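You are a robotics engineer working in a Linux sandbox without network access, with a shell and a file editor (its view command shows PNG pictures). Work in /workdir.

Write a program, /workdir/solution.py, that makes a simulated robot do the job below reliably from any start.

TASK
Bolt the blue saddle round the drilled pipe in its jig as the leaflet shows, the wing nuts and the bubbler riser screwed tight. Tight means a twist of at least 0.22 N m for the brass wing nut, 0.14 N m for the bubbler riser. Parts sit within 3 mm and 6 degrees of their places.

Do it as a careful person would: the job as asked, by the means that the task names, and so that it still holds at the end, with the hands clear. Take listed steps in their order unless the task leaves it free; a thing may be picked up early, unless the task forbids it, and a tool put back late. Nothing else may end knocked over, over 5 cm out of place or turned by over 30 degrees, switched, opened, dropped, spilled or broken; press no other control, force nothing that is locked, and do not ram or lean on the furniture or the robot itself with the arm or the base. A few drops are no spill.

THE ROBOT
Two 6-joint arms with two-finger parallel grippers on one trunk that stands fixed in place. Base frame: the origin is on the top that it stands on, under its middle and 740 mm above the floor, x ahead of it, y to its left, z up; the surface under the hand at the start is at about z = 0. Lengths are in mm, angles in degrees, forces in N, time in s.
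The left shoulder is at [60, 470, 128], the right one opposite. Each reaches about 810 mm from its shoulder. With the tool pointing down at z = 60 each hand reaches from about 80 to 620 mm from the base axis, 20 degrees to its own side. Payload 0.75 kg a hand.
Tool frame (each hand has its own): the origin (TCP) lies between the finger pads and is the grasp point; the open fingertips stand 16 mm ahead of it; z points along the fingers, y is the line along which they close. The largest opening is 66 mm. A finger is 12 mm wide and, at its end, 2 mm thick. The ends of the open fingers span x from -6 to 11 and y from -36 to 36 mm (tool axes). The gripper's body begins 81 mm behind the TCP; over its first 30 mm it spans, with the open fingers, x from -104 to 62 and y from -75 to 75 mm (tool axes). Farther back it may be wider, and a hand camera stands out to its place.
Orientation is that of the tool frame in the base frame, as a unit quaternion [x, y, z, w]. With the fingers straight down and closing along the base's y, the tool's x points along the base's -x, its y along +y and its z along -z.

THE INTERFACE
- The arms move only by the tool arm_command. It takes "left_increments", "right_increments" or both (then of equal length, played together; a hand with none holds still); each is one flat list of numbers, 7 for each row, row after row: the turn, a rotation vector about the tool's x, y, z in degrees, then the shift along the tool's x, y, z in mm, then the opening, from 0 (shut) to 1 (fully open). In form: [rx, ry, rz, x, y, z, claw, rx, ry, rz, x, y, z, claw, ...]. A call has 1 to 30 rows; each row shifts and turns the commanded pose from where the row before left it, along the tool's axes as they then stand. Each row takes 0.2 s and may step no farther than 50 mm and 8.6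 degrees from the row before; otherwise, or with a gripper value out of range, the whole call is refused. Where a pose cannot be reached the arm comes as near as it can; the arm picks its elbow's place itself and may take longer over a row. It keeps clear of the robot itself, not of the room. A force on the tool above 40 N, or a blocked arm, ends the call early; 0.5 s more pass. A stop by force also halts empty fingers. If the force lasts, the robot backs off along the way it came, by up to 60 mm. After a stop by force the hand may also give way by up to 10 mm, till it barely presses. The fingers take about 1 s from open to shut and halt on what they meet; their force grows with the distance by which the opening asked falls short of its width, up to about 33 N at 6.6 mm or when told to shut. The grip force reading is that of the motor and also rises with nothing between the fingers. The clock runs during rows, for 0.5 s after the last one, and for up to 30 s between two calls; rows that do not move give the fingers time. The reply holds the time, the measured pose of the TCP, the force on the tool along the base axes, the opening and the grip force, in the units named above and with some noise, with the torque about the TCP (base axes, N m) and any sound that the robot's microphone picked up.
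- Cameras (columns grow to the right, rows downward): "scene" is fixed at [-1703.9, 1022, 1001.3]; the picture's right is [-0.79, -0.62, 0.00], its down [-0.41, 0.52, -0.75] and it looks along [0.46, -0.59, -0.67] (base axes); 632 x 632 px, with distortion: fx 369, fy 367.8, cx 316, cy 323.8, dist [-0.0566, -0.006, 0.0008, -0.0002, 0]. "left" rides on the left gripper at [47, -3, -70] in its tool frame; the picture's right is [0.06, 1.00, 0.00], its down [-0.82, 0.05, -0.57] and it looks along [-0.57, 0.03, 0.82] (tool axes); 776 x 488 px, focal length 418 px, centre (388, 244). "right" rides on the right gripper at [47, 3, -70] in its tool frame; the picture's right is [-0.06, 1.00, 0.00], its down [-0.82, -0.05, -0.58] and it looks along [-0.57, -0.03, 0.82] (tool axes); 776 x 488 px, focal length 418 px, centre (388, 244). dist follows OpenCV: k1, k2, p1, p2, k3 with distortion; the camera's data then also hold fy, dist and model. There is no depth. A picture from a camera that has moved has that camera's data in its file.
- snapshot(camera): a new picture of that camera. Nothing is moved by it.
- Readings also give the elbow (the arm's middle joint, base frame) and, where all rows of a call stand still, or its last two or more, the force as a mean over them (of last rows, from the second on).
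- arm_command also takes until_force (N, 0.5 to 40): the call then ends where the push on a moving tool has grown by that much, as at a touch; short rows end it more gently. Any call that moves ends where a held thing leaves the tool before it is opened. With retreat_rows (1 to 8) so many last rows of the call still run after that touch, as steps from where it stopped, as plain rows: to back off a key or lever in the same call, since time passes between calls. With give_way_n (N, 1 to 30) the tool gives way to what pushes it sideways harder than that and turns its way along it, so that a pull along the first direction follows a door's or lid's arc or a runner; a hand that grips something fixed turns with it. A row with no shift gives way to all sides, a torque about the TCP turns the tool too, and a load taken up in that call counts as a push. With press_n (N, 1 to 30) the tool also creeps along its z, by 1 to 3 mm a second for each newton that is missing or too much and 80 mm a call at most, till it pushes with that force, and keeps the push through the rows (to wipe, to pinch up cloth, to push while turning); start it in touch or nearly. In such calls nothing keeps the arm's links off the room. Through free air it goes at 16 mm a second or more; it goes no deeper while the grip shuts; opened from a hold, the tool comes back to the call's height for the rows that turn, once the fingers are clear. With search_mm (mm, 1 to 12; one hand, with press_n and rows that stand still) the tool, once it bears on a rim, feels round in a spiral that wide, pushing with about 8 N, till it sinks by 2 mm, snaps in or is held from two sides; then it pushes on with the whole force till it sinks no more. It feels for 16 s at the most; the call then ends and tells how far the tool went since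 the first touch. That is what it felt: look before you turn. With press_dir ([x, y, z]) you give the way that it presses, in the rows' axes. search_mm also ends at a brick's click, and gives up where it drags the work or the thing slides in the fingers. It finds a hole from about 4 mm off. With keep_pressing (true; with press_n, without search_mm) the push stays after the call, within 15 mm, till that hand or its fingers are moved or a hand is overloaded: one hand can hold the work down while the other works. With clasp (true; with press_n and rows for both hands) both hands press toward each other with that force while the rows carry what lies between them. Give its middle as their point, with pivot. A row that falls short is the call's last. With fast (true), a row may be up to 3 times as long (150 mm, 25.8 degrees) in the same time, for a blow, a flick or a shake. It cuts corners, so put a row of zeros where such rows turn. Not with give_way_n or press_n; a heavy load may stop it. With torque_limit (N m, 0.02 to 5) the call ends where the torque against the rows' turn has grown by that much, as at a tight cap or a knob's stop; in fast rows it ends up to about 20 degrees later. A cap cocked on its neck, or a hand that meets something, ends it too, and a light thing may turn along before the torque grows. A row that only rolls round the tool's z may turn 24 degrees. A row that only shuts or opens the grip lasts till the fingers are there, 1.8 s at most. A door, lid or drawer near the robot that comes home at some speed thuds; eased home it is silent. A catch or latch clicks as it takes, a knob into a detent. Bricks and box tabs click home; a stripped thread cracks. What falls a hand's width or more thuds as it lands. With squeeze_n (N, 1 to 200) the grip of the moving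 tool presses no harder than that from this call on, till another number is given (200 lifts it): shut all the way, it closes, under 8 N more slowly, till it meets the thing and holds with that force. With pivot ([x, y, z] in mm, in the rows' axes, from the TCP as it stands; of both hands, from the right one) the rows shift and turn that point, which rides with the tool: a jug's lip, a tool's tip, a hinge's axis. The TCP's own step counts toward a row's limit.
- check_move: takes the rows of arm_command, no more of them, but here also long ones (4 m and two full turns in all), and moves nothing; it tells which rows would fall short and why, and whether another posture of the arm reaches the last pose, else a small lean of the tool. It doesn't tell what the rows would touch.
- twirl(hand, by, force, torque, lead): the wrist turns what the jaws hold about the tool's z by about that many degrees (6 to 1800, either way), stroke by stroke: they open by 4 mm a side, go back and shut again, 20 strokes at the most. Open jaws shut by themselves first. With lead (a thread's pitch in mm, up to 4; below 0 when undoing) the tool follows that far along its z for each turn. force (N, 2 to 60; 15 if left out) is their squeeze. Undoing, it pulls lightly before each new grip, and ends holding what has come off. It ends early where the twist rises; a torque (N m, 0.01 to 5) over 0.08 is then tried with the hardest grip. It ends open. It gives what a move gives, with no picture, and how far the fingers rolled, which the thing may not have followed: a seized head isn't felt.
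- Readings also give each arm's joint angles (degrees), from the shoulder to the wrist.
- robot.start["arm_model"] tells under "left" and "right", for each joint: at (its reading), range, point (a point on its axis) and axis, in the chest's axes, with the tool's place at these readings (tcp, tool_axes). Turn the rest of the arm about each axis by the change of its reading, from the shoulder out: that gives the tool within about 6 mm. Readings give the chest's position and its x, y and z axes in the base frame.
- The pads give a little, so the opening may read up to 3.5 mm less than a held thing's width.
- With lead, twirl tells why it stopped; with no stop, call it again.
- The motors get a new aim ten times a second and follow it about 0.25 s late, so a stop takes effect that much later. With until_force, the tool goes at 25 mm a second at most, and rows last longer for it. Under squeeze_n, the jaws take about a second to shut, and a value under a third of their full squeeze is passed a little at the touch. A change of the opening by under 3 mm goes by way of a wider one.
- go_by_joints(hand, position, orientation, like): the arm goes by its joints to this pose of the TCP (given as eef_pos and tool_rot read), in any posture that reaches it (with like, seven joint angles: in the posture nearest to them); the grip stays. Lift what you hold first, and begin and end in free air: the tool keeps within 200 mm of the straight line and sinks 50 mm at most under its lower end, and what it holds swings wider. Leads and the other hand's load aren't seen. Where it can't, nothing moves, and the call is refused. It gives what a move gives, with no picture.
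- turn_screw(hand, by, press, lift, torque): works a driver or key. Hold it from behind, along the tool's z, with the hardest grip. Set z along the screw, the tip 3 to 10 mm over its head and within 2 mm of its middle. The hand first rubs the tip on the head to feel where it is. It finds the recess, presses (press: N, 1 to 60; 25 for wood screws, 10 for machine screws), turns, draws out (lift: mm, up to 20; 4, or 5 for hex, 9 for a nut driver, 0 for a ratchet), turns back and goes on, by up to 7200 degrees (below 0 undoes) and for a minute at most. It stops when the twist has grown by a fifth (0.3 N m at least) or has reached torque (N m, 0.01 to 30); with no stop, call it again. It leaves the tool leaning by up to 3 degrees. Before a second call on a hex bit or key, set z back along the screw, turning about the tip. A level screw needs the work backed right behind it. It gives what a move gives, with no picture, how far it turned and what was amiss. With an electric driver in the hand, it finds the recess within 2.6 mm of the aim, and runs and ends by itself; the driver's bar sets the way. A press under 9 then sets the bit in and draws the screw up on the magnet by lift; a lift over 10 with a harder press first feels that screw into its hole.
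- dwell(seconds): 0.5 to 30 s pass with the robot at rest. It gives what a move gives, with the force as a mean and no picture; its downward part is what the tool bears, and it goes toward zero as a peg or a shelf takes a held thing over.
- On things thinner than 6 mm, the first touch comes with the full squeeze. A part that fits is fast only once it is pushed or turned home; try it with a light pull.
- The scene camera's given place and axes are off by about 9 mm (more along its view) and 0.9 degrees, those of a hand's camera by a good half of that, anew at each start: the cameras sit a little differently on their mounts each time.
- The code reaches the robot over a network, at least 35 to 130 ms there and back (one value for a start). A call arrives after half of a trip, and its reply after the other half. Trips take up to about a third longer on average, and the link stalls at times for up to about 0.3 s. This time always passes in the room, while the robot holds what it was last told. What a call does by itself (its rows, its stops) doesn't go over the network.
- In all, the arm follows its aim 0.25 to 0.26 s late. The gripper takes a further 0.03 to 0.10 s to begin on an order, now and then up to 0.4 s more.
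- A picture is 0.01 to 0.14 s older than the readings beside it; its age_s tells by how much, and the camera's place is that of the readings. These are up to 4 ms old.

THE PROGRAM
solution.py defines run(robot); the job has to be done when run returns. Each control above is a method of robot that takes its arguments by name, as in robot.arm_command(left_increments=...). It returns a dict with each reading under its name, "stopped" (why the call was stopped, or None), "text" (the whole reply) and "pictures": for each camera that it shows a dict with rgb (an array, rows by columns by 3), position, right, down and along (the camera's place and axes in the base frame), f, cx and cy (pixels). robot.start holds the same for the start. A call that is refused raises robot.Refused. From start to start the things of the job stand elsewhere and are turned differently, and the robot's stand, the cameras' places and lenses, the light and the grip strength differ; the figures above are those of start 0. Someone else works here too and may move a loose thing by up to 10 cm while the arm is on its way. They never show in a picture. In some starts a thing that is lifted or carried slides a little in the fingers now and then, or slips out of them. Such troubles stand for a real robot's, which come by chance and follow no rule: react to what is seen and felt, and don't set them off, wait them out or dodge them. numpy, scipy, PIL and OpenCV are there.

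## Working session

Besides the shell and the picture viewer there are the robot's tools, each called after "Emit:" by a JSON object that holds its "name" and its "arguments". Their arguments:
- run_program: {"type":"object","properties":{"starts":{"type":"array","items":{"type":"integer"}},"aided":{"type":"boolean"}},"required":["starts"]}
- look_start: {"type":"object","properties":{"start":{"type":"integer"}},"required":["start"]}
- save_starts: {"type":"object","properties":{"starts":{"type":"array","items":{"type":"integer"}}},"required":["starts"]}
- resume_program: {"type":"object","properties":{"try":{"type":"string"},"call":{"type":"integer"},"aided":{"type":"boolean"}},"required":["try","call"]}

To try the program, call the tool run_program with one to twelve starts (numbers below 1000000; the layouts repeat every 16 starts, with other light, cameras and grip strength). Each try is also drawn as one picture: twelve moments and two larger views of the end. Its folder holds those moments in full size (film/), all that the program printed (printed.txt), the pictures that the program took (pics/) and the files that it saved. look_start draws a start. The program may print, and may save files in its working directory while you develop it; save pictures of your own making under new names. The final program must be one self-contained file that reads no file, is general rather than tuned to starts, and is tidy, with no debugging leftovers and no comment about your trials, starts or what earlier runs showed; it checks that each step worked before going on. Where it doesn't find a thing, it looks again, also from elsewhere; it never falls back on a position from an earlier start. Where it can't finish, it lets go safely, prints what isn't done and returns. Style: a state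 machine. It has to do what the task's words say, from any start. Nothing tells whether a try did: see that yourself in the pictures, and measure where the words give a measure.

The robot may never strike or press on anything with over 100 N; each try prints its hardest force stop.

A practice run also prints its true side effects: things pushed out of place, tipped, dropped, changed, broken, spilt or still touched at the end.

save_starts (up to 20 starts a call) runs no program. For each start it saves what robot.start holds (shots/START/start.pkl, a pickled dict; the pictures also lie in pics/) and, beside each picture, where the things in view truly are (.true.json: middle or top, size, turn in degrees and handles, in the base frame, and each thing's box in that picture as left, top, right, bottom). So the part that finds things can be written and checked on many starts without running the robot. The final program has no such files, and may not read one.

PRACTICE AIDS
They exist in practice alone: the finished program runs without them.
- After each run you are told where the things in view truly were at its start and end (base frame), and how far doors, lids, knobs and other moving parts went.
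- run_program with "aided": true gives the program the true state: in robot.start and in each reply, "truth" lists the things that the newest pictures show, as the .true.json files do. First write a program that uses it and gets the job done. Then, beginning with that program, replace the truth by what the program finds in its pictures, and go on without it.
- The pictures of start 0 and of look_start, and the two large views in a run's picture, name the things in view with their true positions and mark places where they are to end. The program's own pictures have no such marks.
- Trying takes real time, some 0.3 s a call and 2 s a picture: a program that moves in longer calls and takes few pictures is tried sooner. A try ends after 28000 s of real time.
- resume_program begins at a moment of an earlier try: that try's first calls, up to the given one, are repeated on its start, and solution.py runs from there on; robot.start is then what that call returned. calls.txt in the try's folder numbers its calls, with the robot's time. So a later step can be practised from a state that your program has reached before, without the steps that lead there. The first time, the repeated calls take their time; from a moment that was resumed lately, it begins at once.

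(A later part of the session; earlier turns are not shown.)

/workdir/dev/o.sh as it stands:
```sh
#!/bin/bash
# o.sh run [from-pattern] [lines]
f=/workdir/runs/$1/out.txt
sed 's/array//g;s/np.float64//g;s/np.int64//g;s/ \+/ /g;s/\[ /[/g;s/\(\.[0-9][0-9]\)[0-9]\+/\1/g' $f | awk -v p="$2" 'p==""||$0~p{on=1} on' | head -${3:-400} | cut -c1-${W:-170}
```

```bash
cd /workdir; W=200 dev/o.sh 022_start8 "" 250
```

```text
>> park_left None 0.0
>> survey None 0.0
[0.58 0.04 -0.5 -2.37 -1.62 -4.14 -0.12 0.45 -0.33 0.03 0.03 0.78 -0.2 -0.54 307.7 -191.94 -0.15] [(([536. , -208. , 0. , 0. , 0. , -1.5]), (2.49)), (([370., -840., 0., 0., 0., 0.]), (0.69))]
 hole 0.58 [0. 0. 0. 2. 0. -0.]
 found pipe [(([448.61, -171.78, 23.62, 1.38, 1.88, 107.5 ]), (0.85))]
 found saddle outlet [(([161.29, -337.75, -0.83, -0.19, 0.09, 80. ]), (0.72))]
 found lower saddle half [(([376.91, 2.31, -1.5 , 0.11, -0.32, 102.95]), (0.63))]
 found washer board [(([207.77, 20.91, -1.24, 0.38, 0.24, -123.86]), (0.81))]
 found bubbler riser [(([439.02, -387.29, -0.34, -0.12, 0.17, -4.88]), (0.68))]
 found grommet [(([461.83, 93.69, -0.8 , -0.01, 0.02, -0.74]), (0.74))]
 found wing nut [(([418.98, -464.08, -0.23, -0.01, -0.02, 154.82]), (0.74)), (([194.14, -445.31, -0.42, 0.03, -0.05, -6.4 ]), (0.72))]
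 found bolt [(([484.55, -314.26, -1.2 , 0.02, -0.1 , 12.35]), (0.78)), (([479.98, -4.26, -1.74, -0. , 0.12, -8.59]), (0.65))]
 found washer [(([162.15, 51.47, 15.68, 0.02, 0.03, 0.38]), (0.78)), (([207.55, 20.77, 15.79, -0.03, -0.06, 0.53]), (0.77))]
>> choose None 68.2
== choose bolt @ call 43 shot 20
>> fetch bolt 68.2
 grip bolt 0.1 (([0., 0., 24.]), ([2.5, 0. , 9. ]), ((90), (0), (0)))
 pick 16 0.75 0.79 [0.59 -0.53 0.51 0.15 0.1 -3.12]
 pick 2 0.69 0.76 [-0.22 -0.04 -0.34 0.17 -0.01 -0.97]
 settled [-0.29 0.17 0.07 -0.02 -0.02 0.05]
 shut 6.2 32.6 [-0.49 0.06 -0.13 -0.02 -0.02 0.05]
 load 0.63 6.2 [-0.13 0.08 -0.06 -0.36 0.1 -0.85]
>> fit bolt 93.2
 load 0.54 6.2 [-0.18 -0.09 0.01 0.16 -0.33 -0.01]
 load 0.58 6.2 [-0.01 0.07 -0.15 -0.2 0.02 0.78]
 gate 5 (0, 0) 0 jig 0.77 [0.01 0.06 6.34 -0.13 0.64 -0.46]
 at [-0.11 -0.18 1.1 -0.46 1.03 -0.58] [-0.7, -1.3, 0.6]
 slid? 0.45 0.41 [-4.91 0.16 2.54 -0.12 -5.94 -0.41]
 load 0.45 6.2 [0.15 -0.03 0.04 0.13 0.36 -0.5 ]
>> check bolt 107.5
 seated bolt 0.48 0.48 [0. 0.29 -0.01 1.26 -0.39 -0.39] [40. 0.29 34.99 1.35 0.31 -60.32] [([471.0, -3.0, 15.0], -53.0, 0, [0.0, 31.0]), ([340.0, -190.0, 51.0], -150.0, 0, [35.0, 66.0])]
>> choose bolt 107.5
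== choose bolt @ call 65 shot 27
>> fetch bolt 107.5
 grip bolt 2.6 (([0., 0., 24.]), ([2.5, 0. , 9. ]), ((30), (-24), (0)))
 pick 16 0.72 0.75 [-0.99 -0.76 0.44 0.24 -0.4 -13.84]
 pick 2 0.73 0.73 [-0.43 -0.31 0.66 0.17 -0.75 -1.08]
 settled [0.09 0.74 -0. 0.03 0.18 -0.13]
 shut 6.5 33.1 [0.19 0.74 -0. 0.05 0.18 -0.24]
 load 0.65 6.5 [-0.32 -0.11 0.39 0.21 -0.47 0.24]
>> fit bolt 119.3
 load 0.65 6.5 [-0.05 0.03 0.26 -0.06 0.29 0.07]
 load 0.59 6.5 [-0.09 0. 0.16 0.03 0.03 0.22]
 gate 5 (0, 0) 0 jig 0.68 [0.41 0.07 6.76 -0.27 -0.11 -0.38]
 at [-0.19 -0.18 2.66 -0.81 0.24 -0.48] [0.0, -0.3, 0.4]
 at [-0.43 -0.07 0.23 -0.9 0.56 -0.47] [-0.6, -0.4, 1.7]
 load 0.56 6.5 [-0.21 -0.12 0.07 0.23 -0.39 0.04]
>> check bolt 136.0
 seated bolt 0.54 0.54 [-0.88 -0.22 -0.13 0.22 0.21 -3.67] [-40.87 -0.22 34.87 0.21 0.21 -4.17] [([260.0, -190.0, 51.0], -30.0, 0, [35.0, 66.0]), ([340.0, -190.0, 51.0], -150.0, 0, [35.0, 66.0])]
 seated bolt 0.64 0.64 [-0.77 -0.46 -0.24 -0.48 -0.36 -2.14] [39.24 -0.18 34.75 1.11 -0.3 -62.45] [([260.0, -190.0, 51.0], -30.0, 0, [35.0, 66.0]), ([340.0, -190.0, 51.0], -150.0, 0, [35.0, 66.0])]
>> choose bolt 136.0
== choose lower saddle half @ call 89 shot 34
>> fetch lower saddle half 136.0
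 grip lower saddle half 3.9 (([0. , 0. , 3.5]), ([2.5, 0. , 14. ]), ((-90), (0), (0)))
 pick 16 0.89 0.9 [-1.28 -1.77 0.24 -0.27 0.6 0.11]
 pick 2 0.87 0.85 [0.1 0.06 -0.37 0.03 -0.25 0.02]
 settled [-0.79 0.33 -0.39 -0.79 -0.01 0.07]
 shut 47.4 32.9 [-1.29 1.53 -0.67 -0.55 -0.09 0.07]
 load 0.83 47.4 [-0.07 -0.12 -0.12 -0.01 -0.05 -0.11]
>> fit lower saddle half 153.4
 load 0.84 47.4 [-0.06 0.02 0.18 -0.05 -0.04 -0.02]
 load 0.84 47.4 [0.01 -0.03 -0.05 0.15 -0.01 0.01]
 gate 25.6 (0, 0) 0 jig 0.34 [0.55 0.47 27.89 0.69 -0.41 -0.08]
 at [0.28 -0.3 22.19 0.02 0.18 -0.08] [-1.4, -1.0, 0.2]
 at [-0.26 -0.63 14.67 -0.21 0.19 -0.06] [0.1, 1.0, 1.2]
 at [0.02 -1.75 9.67 -0.43 0.19 0.06] [-0.3, 0.7, 0.4]
 at [-0.58 -1.15 1.73 -0.43 0.54 -0.17] [0.4, -0.1, 0.8]
 at [-0.52 -0.7 0.01 -0.54 0.66 -0.17] [-2.3, -1.7, 1.6]
 load 0.76 47.4 [0.04 0.03 -0.13 -0.16 0.02 -0.02]
>> check lower saddle half 175.5
 seated lower saddle half 0.85 0.85 [-0.6 -0.8 -0.22 0.17 0.47 -0.05] [-0.6 -0.8 25.28 0.5 0.23 89.85] [([299.0, -191.0, 36.0], -90.0, 0, [26.0, 46.0])]
 seated bolt 0.68 0.77 [0.24 -0.34 0.08 -0.61 0.38 -0.24] [39.48 -0.52 34.83 0.36 -0.3 -62.69] [([260.0, -190.0, 51.0], -30.0, 0, [35.0, 66.0]), ([340.0, -190.0, 51.0], -150.0, 0, [35.0, 66.0])]
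 seated bolt 0.0 0.0 [0. -0. 0. 0. -0. -0.] [-40.87 -0.22 34.87 0.21 0.21 -4.17] [([260.0, -190.0, 51.0], -30.0, 0, [35.0, 66.0]), ([340.0, -190.0, 51.0], -150.0, 0, [35.0, 66.0])]
>> choose lower saddle half 175.5
== choose pipe @ call 121 shot 41
>> fetch pipe 175.5
 grip pipe 1.6 (([0., 0., 0.]), ([2.5, 0. , 13. ]), ((0), (0), (0)))
 pick 16 0.92 0.93 [-0.43 -1.27 0.22 -1.09 1.54 -0.04]
 pick 2 0.84 0.92 [-0.04 0.53 0.14 0.19 0.14 0.02]
 settled [0.22 -1.34 0.07 -0.38 0.23 -0.31]
 shut 32.5 33.2 [-0.18 -1.35 0.44 -0.4 0.39 -0.23]
 load 0.87 32.5 [0.22 -0.2 0.12 0.72 -0.33 0.07]
>> fit pipe 188.7
 load 0.91 32.5 [-0.06 -0. 0.07 -0.01 0.03 -0.01]
 load 0.89 32.5 [0.04 -0.01 -0.06 0.04 0. 0.01]
 gate 20 (0, 0) 0 jig 0.75 [0.34 -0.04 21.28 0.03 0.26 -0.02]
 at [-0.19 -0.66 15.9 -0.61 0.76 -0.01] [-1.9, -1.5, -0.4]
 at [0.34 -1.12 9.6 -0.29 0.11 0.01] [0.0, -0.5, 1.1]
 at [0.73 -0.56 3.71 -0.12 0.11 -0.15] [1.6, 0.5, 0.4]
 at [0.83 -0.16 1.31 0.04 0.1 -0.15] [0.6, 0.7, 1.5]
 load 0.92 32.5 [-0. 0.02 -0.06 -0. -0.14 -0.01]
>> check pipe 208.5
 seated pipe 0.93 0.93 [0.03 -0.25 0.31 -0.45 -0.88 0.09] [0.04 -0.25 47.91 -1.05 -0.34 89.95] [([300.0, -190.0, 48.0], -90.0, 1, [31.0, 65.0])]
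 seated bolt 0.63 0.71 [0.56 0.17 0.13 -0.12 1.1 -0.09] [40.04 -0.34 34.96 -0.35 0.62 -62.78] [([260.0, -190.0, 51.0], -30.0, 0, [35.0, 66.0]), ([340.0, -190.0, 51.0], -150.0, 0, [35.0, 66.0])]
 seated bolt 0.81 0.84 [1.09 0.44 -0.01 0.58 0.83 1.43] [-39.78 0.22 34.86 0.76 1.06 -2.74] [([260.0, -190.0, 51.0], -30.0, 0, [35.0, 66.0]), ([340.0, -190.0, 51.0], -150.0, 0, [35.0, 66.0])]
>> choose pipe 208.5
== choose grommet @ call 146 shot 48
>> fetch grommet 208.5
 grip grommet 7.3 (([0. , 0. , 17.5]), ([2.5, 0. , 11.5]), ((225), (36), (0)))
 pick 16 0.76 0.79 [-1.32 -1.71 0.68 0.41 -0.28 1.31]
 pick 2 0.75 0.79 [0.11 0.32 -0.39 0.04 0.03 3.82]
 settled [0.5 -0.61 -0.27 0.05 0.14 0.15]
 shut 12.7 32.8 [0.17 0.01 0.03 -0.02 -0.05 0.25]
 load 0.59 12.7 [0.52 -0.01 -0.01 0.02 0.18 -0.51]
>> fit grommet 221.8
 load 0.55 12.7 [0.33 -0.01 0.15 0.01 1.15 -0.23]
 seated pipe 0.96 0.96 [0.15 0.02 0.27 0.04 -0.39 -0.17] [0.18 -0.22 48.18 -1.32 -0.68 89.78] [([300.0, -190.0, 48.0], -90.0, 1, [31.0, 65.0])]
 load 0.52 12.7 [-0.04 0.02 -0.18 0.01 -0.32 -0.14]
 gate 8.5 (0, 0) [-0. 0.] jig 0.87 [0.08 0.48 11.18 0.34 -0.4 0.11]
 at [0.1 0.43 6.2 -0. -0.01 0.17] [-1.6, -2.6, 0.0]
 at [-0.24 0.11 1.33 -0.51 0.25 0.25] [-3.4, -2.8, 1.9]
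 load 0.55 12.7 [-0.1 0.11 -0.17 -0.08 -0.47 -0.51]
 gate 2.5 (0, 0) [-0. 0.] jig 0.90 [0.43 0.04 3.97 0.53 -0.02 -0.29]
 at [0.29 0.24 2.27 0.37 0.06 -0.23] [-1.4, -3.2, 0.4]
 at [0.6 0.33 1.57 0.36 0.06 -0.22] [-1.0, -1.1, 3.6]
 load 0.53 12.7 [0.03 0.12 0.02 -0.05 0.06 -0.47]
>> check grommet 257.2
 seated grommet 0.79 0.79 [0.98 -0.09 -0.19 -0.2 -4.42 0.07] [0.79 -0.19 55.61 6.32 -1.11 -164.58] [([300.0, -190.0, 67.0], 47.0, 5, [55.0, 79.0])]
 seated bolt 0.61 0.67 [0.13 0.23 0. 0.27 0.05 0.98] [40.17 -0.12 34.96 -0.14 0.81 -61.8 ] [([260.0, -190.0, 51.0], -30.0, 0, [35.0, 66.0]), ([340.0, -190.0, 51.0], -150.0, 0, [35.0, 66.0])]
 seated bolt 0.69 0.76 [0.27 -0.12 -0.01 -0.12 -0.06 -0.53] [-39.51 0.1 34.85 0.64 1. -3.27] [([260.0, -190.0, 51.0], -30.0, 0, [35.0, 66.0]), ([340.0, -190.0, 51.0], -150.0, 0, [35.0, 66.0])]
>> choose grommet 257.2
== choose saddle outlet @ call 185 shot 56
>> true_pipe saddle outlet 257.2
 ink 0.04 0.0 68
 roll 2.57 0.97 [([300.0, -190.0, 48.0], -90.0, 0, [31.0, 65.0])]
>> choose saddle outlet 261.2
== choose saddle outlet @ call 187 shot 57
>> fetch saddle outlet 261.2
 grip saddle outlet 0.0 (([0., 0., 37.]), ([2.5, 0. , 8. ]), ((0), (0), (0)))
 pick 16 0.64 0.65 [-0.36 -0.28 0.82 0.13 0.22 -0.03]
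 pick 2 0.64 0.63 [-0.06 -0.03 0.27 -0.02 -0.01 -0.02]
 settled [-1.04 0.35 -0.15 -1.02 0.87 0.25]
 shut 27.9 33.3 [-0.86 0.47 -0.14 -1.03 0.71 0.25]
 load 0.7 27.9 [-0.31 -0.08 -0.05 -0.1 -0.07 0.04]
>> fit saddle outlet 273.4
 load 0.68 27.9 [0. -0. 0.11 -0.05 0.07 -0.02]
 load 0.72 27.9 [0.03 0. -0.01 0.02 0.08 0.02]
 gate 16.9 (0, 0) 0 jig 0.81 [0.58 0.16 19.22 -0.17 0.24 -0.5 ]
 at [-0.21 -0.12 11.91 -1.05 0.98 -0.35] [-1.3, -0.7, 0.2]
 load 0.72 27.9 [0.02 0.01 0.03 -0.04 0.05 -0.01]
 gate 7 (0, 0) [0.05 -0.16] jig 0.76 [0.34 -0.3 8.39 0.26 -0.21 0.02]
 at [0.01 -0.59 3.22 -0.3 0.21 0.1 ] [-1.2, -1.0, 0.1]
 at [0.05 -0.29 -0.34 -0.62 0.54 0.1 ] [-1.9, -2.1, 2.3]
 load 0.73 27.9 [-0.1 0.01 0.07 0. -0.13 0.01]
>> check saddle outlet 301.9
 seated saddle outlet 0.72 0.72 [-0.09 -0.37 -0.4 -0.08 0.39 -0.07] [-0.09 -0.37 48.9 0.24 0.37 90.02] [([300.0, -190.0, 72.0], 90.0, 0, [50.0, 94.0])]
 seated bolt 0.55 0.76 [-0.05 -0.26 -0.01 -0.17 -0.45 -1.74] [40.12 -0.38 34.95 -0.04 0.32 -63.53] [([260.0, -190.0, 51.0], -30.0, 0, [35.0, 66.0]), ([340.0, -190.0, 51.0], -150.0, 0, [35.0, 66.0])]
 seated bolt 0.5 0.67 [-0.12 -0.06 0.02 0.01 -0.24 -1.51] [-39.63 0.04 34.87 0.67 0.75 -4.78] [([260.0, -190.0, 51.0], -30.0, 0, [35.0, 66.0]), ([340.0, -190.0, 51.0], -150.0, 0, [35.0, 66.0])]
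>> choose saddle outlet 301.9
== choose washer @ call 221 shot 65
>> fetch washer 301.9
 grip washer 0.2 (([0. , 0. , 0.9]), ([2.5, 0. , 12.5]), ((75), (0), (0)))
 pick 16 0.91 0.96 [-0.78 -0.4 -0.18 -0.08 0.05 -0.05]
 pick 2 0.87 0.84 [0. 0.01 -0.28 0.35 -0.05 1.82]
 settled [0.59 -0.45 -0.05 -0.48 0.12 -0.24]
 shut 18.8 33.0 [0.49 -0.55 -0.07 -0.55 0.21 -0.17]
 load 0.75 18.8 [-0.02 -0.01 -0. -0.55 -0.79 0.94]
>> fit washer 315.4
 load 0.56 18.8 [-0.03 -0. 0.11 0.41 -0.43 0.3 ]
 seated bolt 0.39 0.58 [-0.05 0.11 0.01 -0.2 -0.02 1.06] [40.08 -0.27 34.96 -0.21 0.19 -62.47] [([260.0, -190.0, 51.0], -30.0, 0, [35.0, 66.0]), ([340.0, -190.0, 51.0], -150.0, 0, [35.0, 66.0])]
 load 0.64 18.8 [0.01 0.04 -0.07 0.09 0.04 0.64]
 gate 11.8 (0, 0) [0. 0.] jig 0.85 [0.26 0.54 13.65 0.23 -0.12 -0.2 ]
 at [0.79 1.34 8.91 -0. 0.11 -0.2 ] [-1.3, -0.6, 0.9]
 at [0.03 0.43 3.32 -0.57 0.8 -0.19] [-1.3, -0.9, 1.3]
 load 0.54 18.8 [0.01 -0.13 0.01 -0.18 -1.51 0.39]
>> check washer 334.4
 seated washer 0.73 0.73 [-0.29 -0. 0.14 -0.67 2.57 -0.02] [39.98 -0.45 54.54 -2.26 1.73 -75.56] [([340.0, -190.0, 55.0], 160.0, 1, [54.0, 56.0])]
 seated bolt 0.51 0.51 [0.06 -0.03 -0. -0.29 -0.02 1.31] [40.18 -0.4 34.95 -0.28 0.14 -62.22] [([260.0, -190.0, 51.0], -30.0, 0, [35.0, 66.0]), ([340.0, -190.0, 51.0], -150.0, 0, [35.0, 66.0])]
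 seated bolt 0.0 0.0 [0. 0. 0. -0. -0. 0.] [-39.63 0.04 34.87 0.67 0.75 -4.78] [([260.0, -190.0, 51.0], -30.0, 0, [35.0, 66.0]), ([340.0, -190.0, 51.0], -150.0, 0, [35.0, 66.0])]
 seated saddle outlet 0.62 0.62 [0.1 -0.13 0.29 0.16 0.74 -0.03] [0.01 -0.5 49.19 0.94 0.83 89.99] [([300.0, -190.0, 72.0], 90.0, 1, [49.0, 95.0])]
>> choose washer 334.4
== choose washer @ call 245 shot 72
>> fetch washer 334.4
 grip washer 1.4 (([0. , 0. , 0.9]), ([2.5, 0. , 12.5]), ((45), (0), (0)))
 pick 16 0.89 0.94 [-1.3 -0.86 -0.17 0.02 0.08 0.42]
 pick 2 0.78 0.81 [-0.21 0.03 1.05 0.24 0.12 -2.93]
 settled [-0.47 -0.58 -0.83 -0.68 0.33 0.22]
 shut 18.7 32.8 [0.02 -0.07 -0.8 -0.49 0.16 0.23]
 load 0.66 18.7 [-0.66 0.03 0.03 0.01 0.22 -0.74]
>> fit washer 346.1
 load 0.64 18.7 [0.01 -0.17 -0.01 0.19 -0.97 0.49]
 seated bolt 0.5 0.71 [-0.39 0.14 0. -0.11 -0.09 0.09] [-40.02 0.18 34.87 0.57 0.66 -4.69] [([260.0, -190.0, 51.0], -30.0, 0, [35.0, 66.0])]
 load 0.77 18.7 [0.04 0. -0.04 0.03 0.1 -0.1 ]
 gate 11.8 (0, 0) [-0. -0.] jig 0.61 [0.14 0.57 14.1 0. 0.48 0.29]
 at [-0.69 -0.29 7.2 -0.79 1.07 0.3 ] [-1.2, -1.7, 1.3]
 at [-0.32 0.13 4.47 -1.02 1.19 0.3 ] [-1.0, -1.1, 1.3]
 load 0.63 18.7 [0.03 -0.13 0.09 -0.13 -0.41 0.6 ]
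>> check washer 374.0
 seated washer 0.79 0.79 [-0.51 -0.2 0.27 -1.42 -1.4 0. ] [-40.18 -0.35 54.67 -0.79 -1.89 -45.23] [([260.0, -190.0, 55.0], -167.0, 1, [54.0, 56.0])]
 seated bolt 0.24 0.66 [-0.3 0.01 -0.07 -0.03 -0.42 0.1 ] [39.88 -0.4 34.88 -0.08 -0.25 -62.12] [([260.0, -190.0, 51.0], -30.0, 0, [35.0, 66.0]), ([340.0, -190.0, 51.0], -150.0, 0, [35.0, 66.0])]
 seated bolt 0.47 0.47 [-0.21 -0.23 -0.02 -0.09 0.22 -1.44] [-40.23 -0.06 34.85 0.47 0.87 -6.13] [([260.0, -190.0, 51.0], -30.0, 0, [35.0, 66.0]), ([340.0, -190.0, 51.0], -150.0, 0, [35.0, 66.0])]
 seated saddle outlet 0.7 0.7 [0.07 0.01 -0.26 0.04 -1.56 -0.02] [0.08 -0.48 48.93 -0.25 -0.43 89.97] [([300.0, -190.0, 72.0], 90.0, 1, [49.0, 94.0])]
>> choose washer 374.0
== choose wing nut @ call 274 shot 79
>> fetch wing nut 374.0
 grip wing nut 3.3 (([0., 0., 6.]), ([2.5, 0. , 15.5]), ((180), (0), (12)))
 pick 16 0.73 0.75 [-0.91 -0.81 -0.07 -0.08 -0.03 0. ]
 pick 2 0.73 0.72 [-0.02 0.1 -0.19 -0.06 0.16 0. ]
 settled [-0.28 -0.43 -0.07 0.5 -0.16 -0.36]
 shut 13.0 33.0 [-0.68 -0.13 0.22 0.53 -0.04 -0.46]
 slid? 0.23 0.26 [-5.78 -0.5 7.38 0.51 -1.03 0.81]
 load 0.23 13.0 [-0.81 -0.28 -0.05 -1.07 -2.94 0.72]
>> fit wing nut 391.8
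 slid? 0.26 0.3 [-6.88 -0.39 8.86 -0.03 -2.08 -0.12]
 load 0.26 13.0 [-0.29 -0.23 -0.64 -1.13 -2.47 0.5 ]
 seated bolt 0.7 0.7 [0.31 0.32 -0.05 -0.73 0.11 -2.03] [40.5 -0.08 34.9 -1. -0.15 -64.26] [([260.0, -190.0, 51.0], -30.0, 0, [35.0, 66.0]), ([340.0, -190.0, 51.0], -150.0, 0, [35.0, 66.0])]
 slid? 0.25 0.32 [-7.5 -0.69 9.15 0.62 -3.19 0.66]
 load 0.25 13.0 [-0.31 -0.28 -0.98 -1.21 -2.68 0.64]
 gate 10 (0, 0) [0. 0.] jig 0.70 [0.33 0.06 11.92 0.31 0.26 -0.5 ]
 at [-0.45 -0.28 8.02 -0.15 0.72 -0.68] [-2.2, -2.1, 2.4]
 regrip 13.1 [-0.08 0.91 9.17 0.39 0.32 -149.13] [([339.0, -189.0, 75.0], -149.0, 1, [64.0, 87.0])]
 drive True 3.5 160.1 [-0.04, 0.05, 0.07] [1.2, 0.6, 2.9] [0.42 -0.59 6.9 ] 13.1 [([341.0, -191.0, 74.0], -116.0, 2, [62.0, 86.0])]
>> check wing nut 432.5
 seated wing nut 0.75 0.81 [-0.41 0.03 0.51 -0.96 0.26 4.61] [40.29 0.42 63.71 -0.85 -0.8 -112.03] [([187.0, -444.0, 12.0], 174.0, 0, [0.0, 23.0]), ([340.0, -190.0, 74.0], -112.0, 0, [63.0, 86.0])]
 seated bolt 0.0 0.0 [-0. 0. 0. 0. 0. -0.] [-40.23 -0.06 34.85 0.47 0.87 -6.13] [([260.0, -190.0, 51.0], -30.0, 0, [35.0, 66.0]), ([340.0, -190.0, 51.0], -155.0, 0, [35.0, 66.0])]
 seated saddle outlet 0.68 0.68 [1.23 0.64 0.27 0.18 -0.34 0.28] [1.3 0.16 49.19 -0.37 -0.84 90.25] [([301.0, -190.0, 72.0], 90.0, 0, [50.0, 94.0])]
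>> choose wing nut 432.5
== choose wing nut @ call 311 shot 85
>> fetch wing nut 432.5
 grip wing nut 3.7 (([0., 0., 6.]), ([2.5, 0. , 13. ]), ((0), (12), (0)))
 pick 16 0.01 0.02 [-1.47 0.22 0. -0.01 -0.02 1.24]
TROUBLE the wing nut is not where it was
>> recover wing nut 438.7
>> choose wing nut 441.2
== choose wing nut @ call 315 shot 86
>> fetch wing nut 441.2
>> find wing nut 441.2
 found wing nut [(([191.41, -360.32, 0.34, 0.1 , 0.03, 4.51]), (0.79))]
>> fetch wing nut 449.6
 grip wing nut 1.2 (([0., 0., 6.]), ([2.5, 0. , 13. ]), ((0), (0), (0)))
 pick 16 0.78 0.81 [-0.06 -0.06 0.27 -0.45 -0.27 -0.16]
 pick 2 0.78 0.79 [-0.18 0.07 0.05 0.08 0.72 -0.02]
 settled [-0.54 0.2 0.86 -4.43 6.18 0.34]
 shut 13.3 32.7 [-0.33 0.39 0.94 -4.43 6.29 0.22]
 load 0.69 13.3 [-0.11 -0.53 -0.17 3.96 0.99 0.16]
>> fit wing nut 466.6
 load 0.68 13.3 [0.09 -0.05 -0.25 0.21 0.04 0. ]
 seated bolt 0.39 0.39 [0.38 0.68 -0.04 -1.48 0.71 -0.74] [-39.85 0.63 34.81 -1.04 1.49 -6.88] [([260.0, -190.0, 51.0], -30.0, 0, [35.0, 66.0])]
 load 0.67 13.3 [0.12 -0.03 -0.16 0.14 0.11 -0.03]
 gate 10 (0, 0) [0. 0.] jig 0.85 [-0.93 -1.42 11.65 -4.29 3.25 -0.62]
 at [-1.15 -0.68 10.36 -4.72 3.62 -0.75] [-0.4, -1.8, 7.5]
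 at [-0.43 0.17 10.29 -5.14 3.88 -0.66] [-1.8, -3.2, 9.7]
 regrip 13.2 [-0.17 0.76 4.62 -0.09 0.19 -153.37] [([260.0, -189.0, 75.0], 27.0, 1, [64.0, 87.0]), ([340.0, -190.0, 74.0], -112.0, 0, [63.0, 86.0])]
 drive True 3.5 159.9 [-0.04, 0.06, 0.09] [2.8, 2.6, -0.9] [0.05 -0.17 3.63] 13.2 [([260.0, -190.0, 74.0], 74.0, 1, [63.0, 86.0]), ([340.0, -190.0, 74.0], -112.0, 0, [63.0, 86.0])]
>> check wing nut 514.2
 seated wing nut 0.77 0.79 [0.07 0.38 0.19 -1.28 0.14 5.4 ] [-39.7 0.05 63.39 -1. -1.08 -101.93] [([260.0, -190.0, 74.0], 78.0, 0, [63.0, 86.0]), ([340.0, -190.0, 74.0], -112.0, 0, [63.0, 86.0])]
 seated saddle outlet 0.68 0.68 [-0.31 -0.71 -0.49 -0.17 2.34 -0.25] [0.99 -0.55 48.7 1.32 1.14 89.99] [([301.0, -190.0, 72.0], 90.0, 1, [48.0, 95.0])]
>> choose wing nut 514.2
== choose wing nut @ call 369 shot 95
>> true_pipe wing nut 514.2
```

```bash
cd /workdir; cat dev/wrap.py dev/lib.py; cat dev/build.py; ls dev | tr '\n' ' '
```

```text
# ======== dev wrapper
import pickle, contextlib, traceback, io, base64, zlib, sys, time as _time
np.set_printoptions(suppress=True, linewidth=200, precision=2)
class Log:
    def __init__(s,r): s.r=r; s.start=r.start; s.log=[('start',{},s.strip(r.start))]; s.Refused=r.Refused; s.n=0; s.shots=0; s.fits=[]; s.states={}; s.last_truth=r.start.get('truth') or []
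    def strip(s,d): return {k:({c:{a:b for a,b in p.items() if a!='rgb'} for c,p in v.items()} if k=='pictures' else v) for k,v in d.items()}
    def __getattr__(s,n):
        if n.startswith('__'): raise AttributeError(n)
        def f(**kw):
            s.n+=1
            d=getattr(s.r,n)(**kw); s.log.append((n,kw,s.strip(d))); s.shots+=n=='snapshot'
            if d.get('truth'): s.last_truth=d['truth']
            if d.get('stopped') or 'out of reach' in d['text'] or d.get('sound') or d.get('sounds'): print('   !',s.n,d.get('stopped'),[l for l in d['text'].split('\n') if not l.startswith(('left_','right_','chest','time'))])
            return d
        return f
_look=Arm.look
def _look2(s):
    p=_look(s);p.index=LOG.shots-1;return p
Arm.look=_look2
_refine=refine
def refine(pictures,thing,*a,**k):
    r=_refine(pictures,thing,*a,**k)
    LOG.fits.append((thing.kind.name,[(getattr(p,'index',-1),p.view@r.pose,p.view@thing.pose) for p in pictures],r.merit,r.pose));return r
def _shared():
    out={k:v for k,v in globals().items() if isinstance(v,(Mesh,Kind))}
    return {**out,'LOG':LOG}
class _P(pickle.Pickler):
    def persistent_id(s,o):
        if isinstance(o,(Mesh,Kind,Log)): return next((('g',k) for k,v in _shared().items() if v is o),None)
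        if isinstance(o,type) and globals().get(o.__name__) is o and o.__module__==Arm.__module__: return ('g',o.__name__)
        if isinstance(o,Picture): return ('g','_nothing')
_nothing=None
class _U(pickle.Unpickler):
    def persistent_load(s,k): return globals()[k[1]]
def checkpoint(name,obj):
    b=io.BytesIO();_P(b).dump(obj);LOG.states[CALL0+LOG.n]=(name,b.getvalue());print(f'== {name} @ call {CALL0+LOG.n} shot {LOG.shots}')
def restored():
    return _U(io.BytesIO(zlib.decompress(base64.b64decode(STATE)))).load()
def truth(name):
    return [(o['centre'],o['yaw'],o['tilt'],o['foot_top_z']) for o in LOG.last_truth if o['name'].endswith(name)]
CALL0=globals().get('CALL0',0);STATE=globals().get('STATE')
_body=globals().get('body') or run
def run(robot):
    robot=Log(robot);globals()['LOG']=robot;t0=_time.process_time()
    try:
        with open('out.txt','w') as f, contextlib.redirect_stdout(f):
            try: _body(robot)
            except Exception: traceback.print_exc(file=f); print('CRASH',traceback.format_exc()[-200:])
    finally:
        pickle.dump(robot.log,open('log.pkl','wb'));pickle.dump(robot.fits,open('fits.pkl','wb'));pickle.dump(robot.states,open('states.pkl','wb'))
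    print(''.join(open('out.txt').readlines()[-2:])[-300:],'cpu',round(_time.process_time()-t0))
import glob,sys,os
sys.path.insert(0,'/workdir/dev')
for _f in sorted(glob.glob('/workdir/src/[a-y]_*.py')): exec(compile(open(_f).read(),_f,'exec'))
from data import *
from sheet import sheet
np.set_printoptions(suppress=True,linewidth=170,precision=2)
def pic(v):
    d=dict(v['cam']);d['rgb']=cv2.imread(v['file'])[...,::-1]
    return Picture(d)
def draw(p,items,scale=2,box=None,pad=15,gain=1.0,spacing=3):
    """items: (mesh,t)"""
    im=cv2.resize(np.clip(p.rgb[...,::-1]*float(gain),0,255).astype(np.uint8),None,fx=scale,fy=scale,interpolation=cv2.INTER_CUBIC);allp=[]
    for k,(m,t) in enumerate(items):
        o=Outline(p,m,t,[it for j,it in enumerate(items) if j!=k],spacing)
        if not len(o.points): continue
        px,_=o.place(t)
        if k==0: allp.append(px)
        for u in (px+.5)*scale-.5: cv2.circle(im,(int(round(u[0]*8)),int(round(u[1]*8))),6,[(0,0,255),(255,0,255),(0,255,255),(255,255,0)][k%4],-1,cv2.LINE_AA,3)
    if box=='auto' and allp:
        a=np.concatenate(allp);box=[*np.maximum(a.min(0)-pad,0),*(a.max(0)+pad)]
    if box is not None and box!='auto':
        b=[max(0,int(x*scale)) for x in box];im=im[b[1]:b[3],b[0]:b[2]]
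    return im
def shape_ba(build,P,free,pics,ts,reaches=(3,2,1.5,1,1,1),pose_info=None,others=None,sig=1.0,spacing=3):
    """ts: poses of the object in each camera; each is refined freely (with a weak prior)."""
    P=dict(P);ts=list(ts);n=len(free);P0=dict(P);t0=list(ts)
    for reach in reaches:
        M=build(P);dM=[(build({**P,k:P[k]+.01}).points-M.points)/.01 for k in free]
        H=np.eye(n)/sig**2;g=np.array([P0[k]-P[k] for k in free])/sig**2;blocks=[];rms=[]
        for j,(p,t) in enumerate(zip(pics,ts)):
            o=Outline(p,M,t,others[j] if others else (),spacing)
            if len(o.points)<5: blocks.append(None);continue
            px,nr=o.place(t);off,cl=p.edges_near(px,nr,reach)
            f=lambda pts,tt:(p.project(apply(tt,pts))*nr).sum(1)
            b,Jp=slopes(lambda x:f(o.points,nudged(t,x)),np.zeros(6))
            e=M.ends[o.edges]
            Js=np.stack([(f(o.points+.01*(d[e[:,0]]*(1-o.share)+d[e[:,1]]*o.share),t)-b)/.01 for d in dM],1)
            w=o.weights*cl/(1+(off/(.55*reach))**2);rms.append(np.sqrt((w*off**2).sum()/w.sum()))
            I=np.eye(6)*.01 if pose_info is None else pose_info
            A=Jp.T@(Jp*w[:,None])+I;B=Jp.T@(Js*w[:,None]);c=Jp.T@(w*off)+I@gap(t0[j],t)
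            H+=Js.T@(Js*w[:,None])-B.T@np.linalg.solve(A,B);g+=Js.T@(w*off)-B.T@np.linalg.solve(A,c);blocks.append((A,B,c))
        d=np.linalg.solve(H,g)
        for k,x in zip(free,d): P[k]+=x
        ts=[t if b is None else nudged(t,np.linalg.solve(b[0],b[2]-b[1]@d)) for t,b in zip(ts,blocks)]
    print('rms',round(np.mean(rms),3),{k:round(float(P[k]),2) for k in P})
    return P,ts
def dark_blind(p):
    p.blind=cv2.dilate(cv2.morphologyEx((p.smooth.max(2)-p.smooth.min(2)<12).astype(np.uint8)*(p.smooth.max(2)<75),cv2.MORPH_OPEN,np.ones((15,15))),np.ones((9,9)))>0
    return p
def offline(run,x=None):
    """registered pictures of a run, the calibration and all truth seen"""
    V,L=load(run)
    if x is None: x=pickle.load(open(run+'/cal.pkl','rb'))
    A=Arm.__new__(Arm);A.offsets,A.mount,A.base=Calibration.chain(x);C=Calibration(A);C.x=x
    P=[A.develop(dict(v['cam'],rgb=cv2.imread(v['file'])[...,::-1]),v['opening']) for v in V if v['side']=='right']
    T={}
    for n,k,r in L:
        for o in r.get('truth') or []: T.setdefault((o['name'],*np.round(o['centre'][:2],-1)),o)
    return A,C,P,list(T.values())
import io
class _Log: pass
class _U(pickle.Unpickler):
    def persistent_load(s,k): return globals().get(k[1])
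    def find_class(s,m,n): return globals()[n] if n in globals() and not m.startswith(('numpy','builtins')) else super().find_class(m,n)
def truth(n): return ''
def checkpoint(*a): pass
def job_at(run,call=None):
    """the checkpointed Job of a run (the last one by default)"""
    exec(compile(open('/workdir/src/z_job.py').read(),'z_job','exec'),globals())
    S=pickle.load(open(f'/workdir/runs/{run}/states.pkl','rb'))
    return _U(io.BytesIO(S[call or max(S)][1])).load()
def shots(run,J,ids):
    V,L=load('/workdir/runs/'+run);out=[]
    for i in ids:
        v=V[i];p=J.hand.arm.develop(dict(v['cam'],rgb=cv2.imread(v['file'])[...,::-1]),v['opening']);p.truth=v['truth'] or [];p.index=i;out.append(p)
    return out
import glob,sys,pickle,base64,zlib
"""build.py final | dev [files] [run@call]"""
parts=[open(f).read().strip('\n') for f in sorted(glob.glob('/workdir/src/*.py'))]
s='\n\n\n'.join(parts)+'\n'
if sys.argv[1]=='final': s=''.join(l for l in s.splitlines(True) if not l.rstrip().endswith('#dbg'))
else:
    for f in sys.argv[2:]:
        if '@' in f:
            run,call=f.split('@');st=pickle.load(open(f'/workdir/runs/{run}/states.pkl','rb'))[int(call)]
            s+=f"\nCALL0={call}\nSTATE={base64.b64encode(zlib.compress(st[1])).decode()!r}\n";print('state',st[0])
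        else: s+='\n\n'+open(f).read()
    s+=open('/workdir/dev/wrap.py').read()
compile(s,'solution.py','exec')
open('/workdir/solution.py','w').write(s)
ba.pkl ba.py ba2.py base0.py build.py cal0.py cal8.pkl cal_start1.pkl common.py cov.py d1.py d2.py d3.py d4.py d5.py d6.py data.py ed.py f1.py j1.py kin0.py lay.py lib.py mock.py o.sh r1.py r2.py s1.py s2.py s3.py s4.py s5.py shapes.py sheet.py t1.py t10.py t11.py t12.py t13.py t14.py t2.py t20.py t21.py t22.py t23.py t3.py t30.py t31.py t4.py t40.py t41.py t5.py t6.py t7.py t8.py t9.py wrap.py x1.py x10.py x11.py x12.py x2.py x3.py x4.py x5.py x6.py x7.py x8.py x8a.py x9.py 
```

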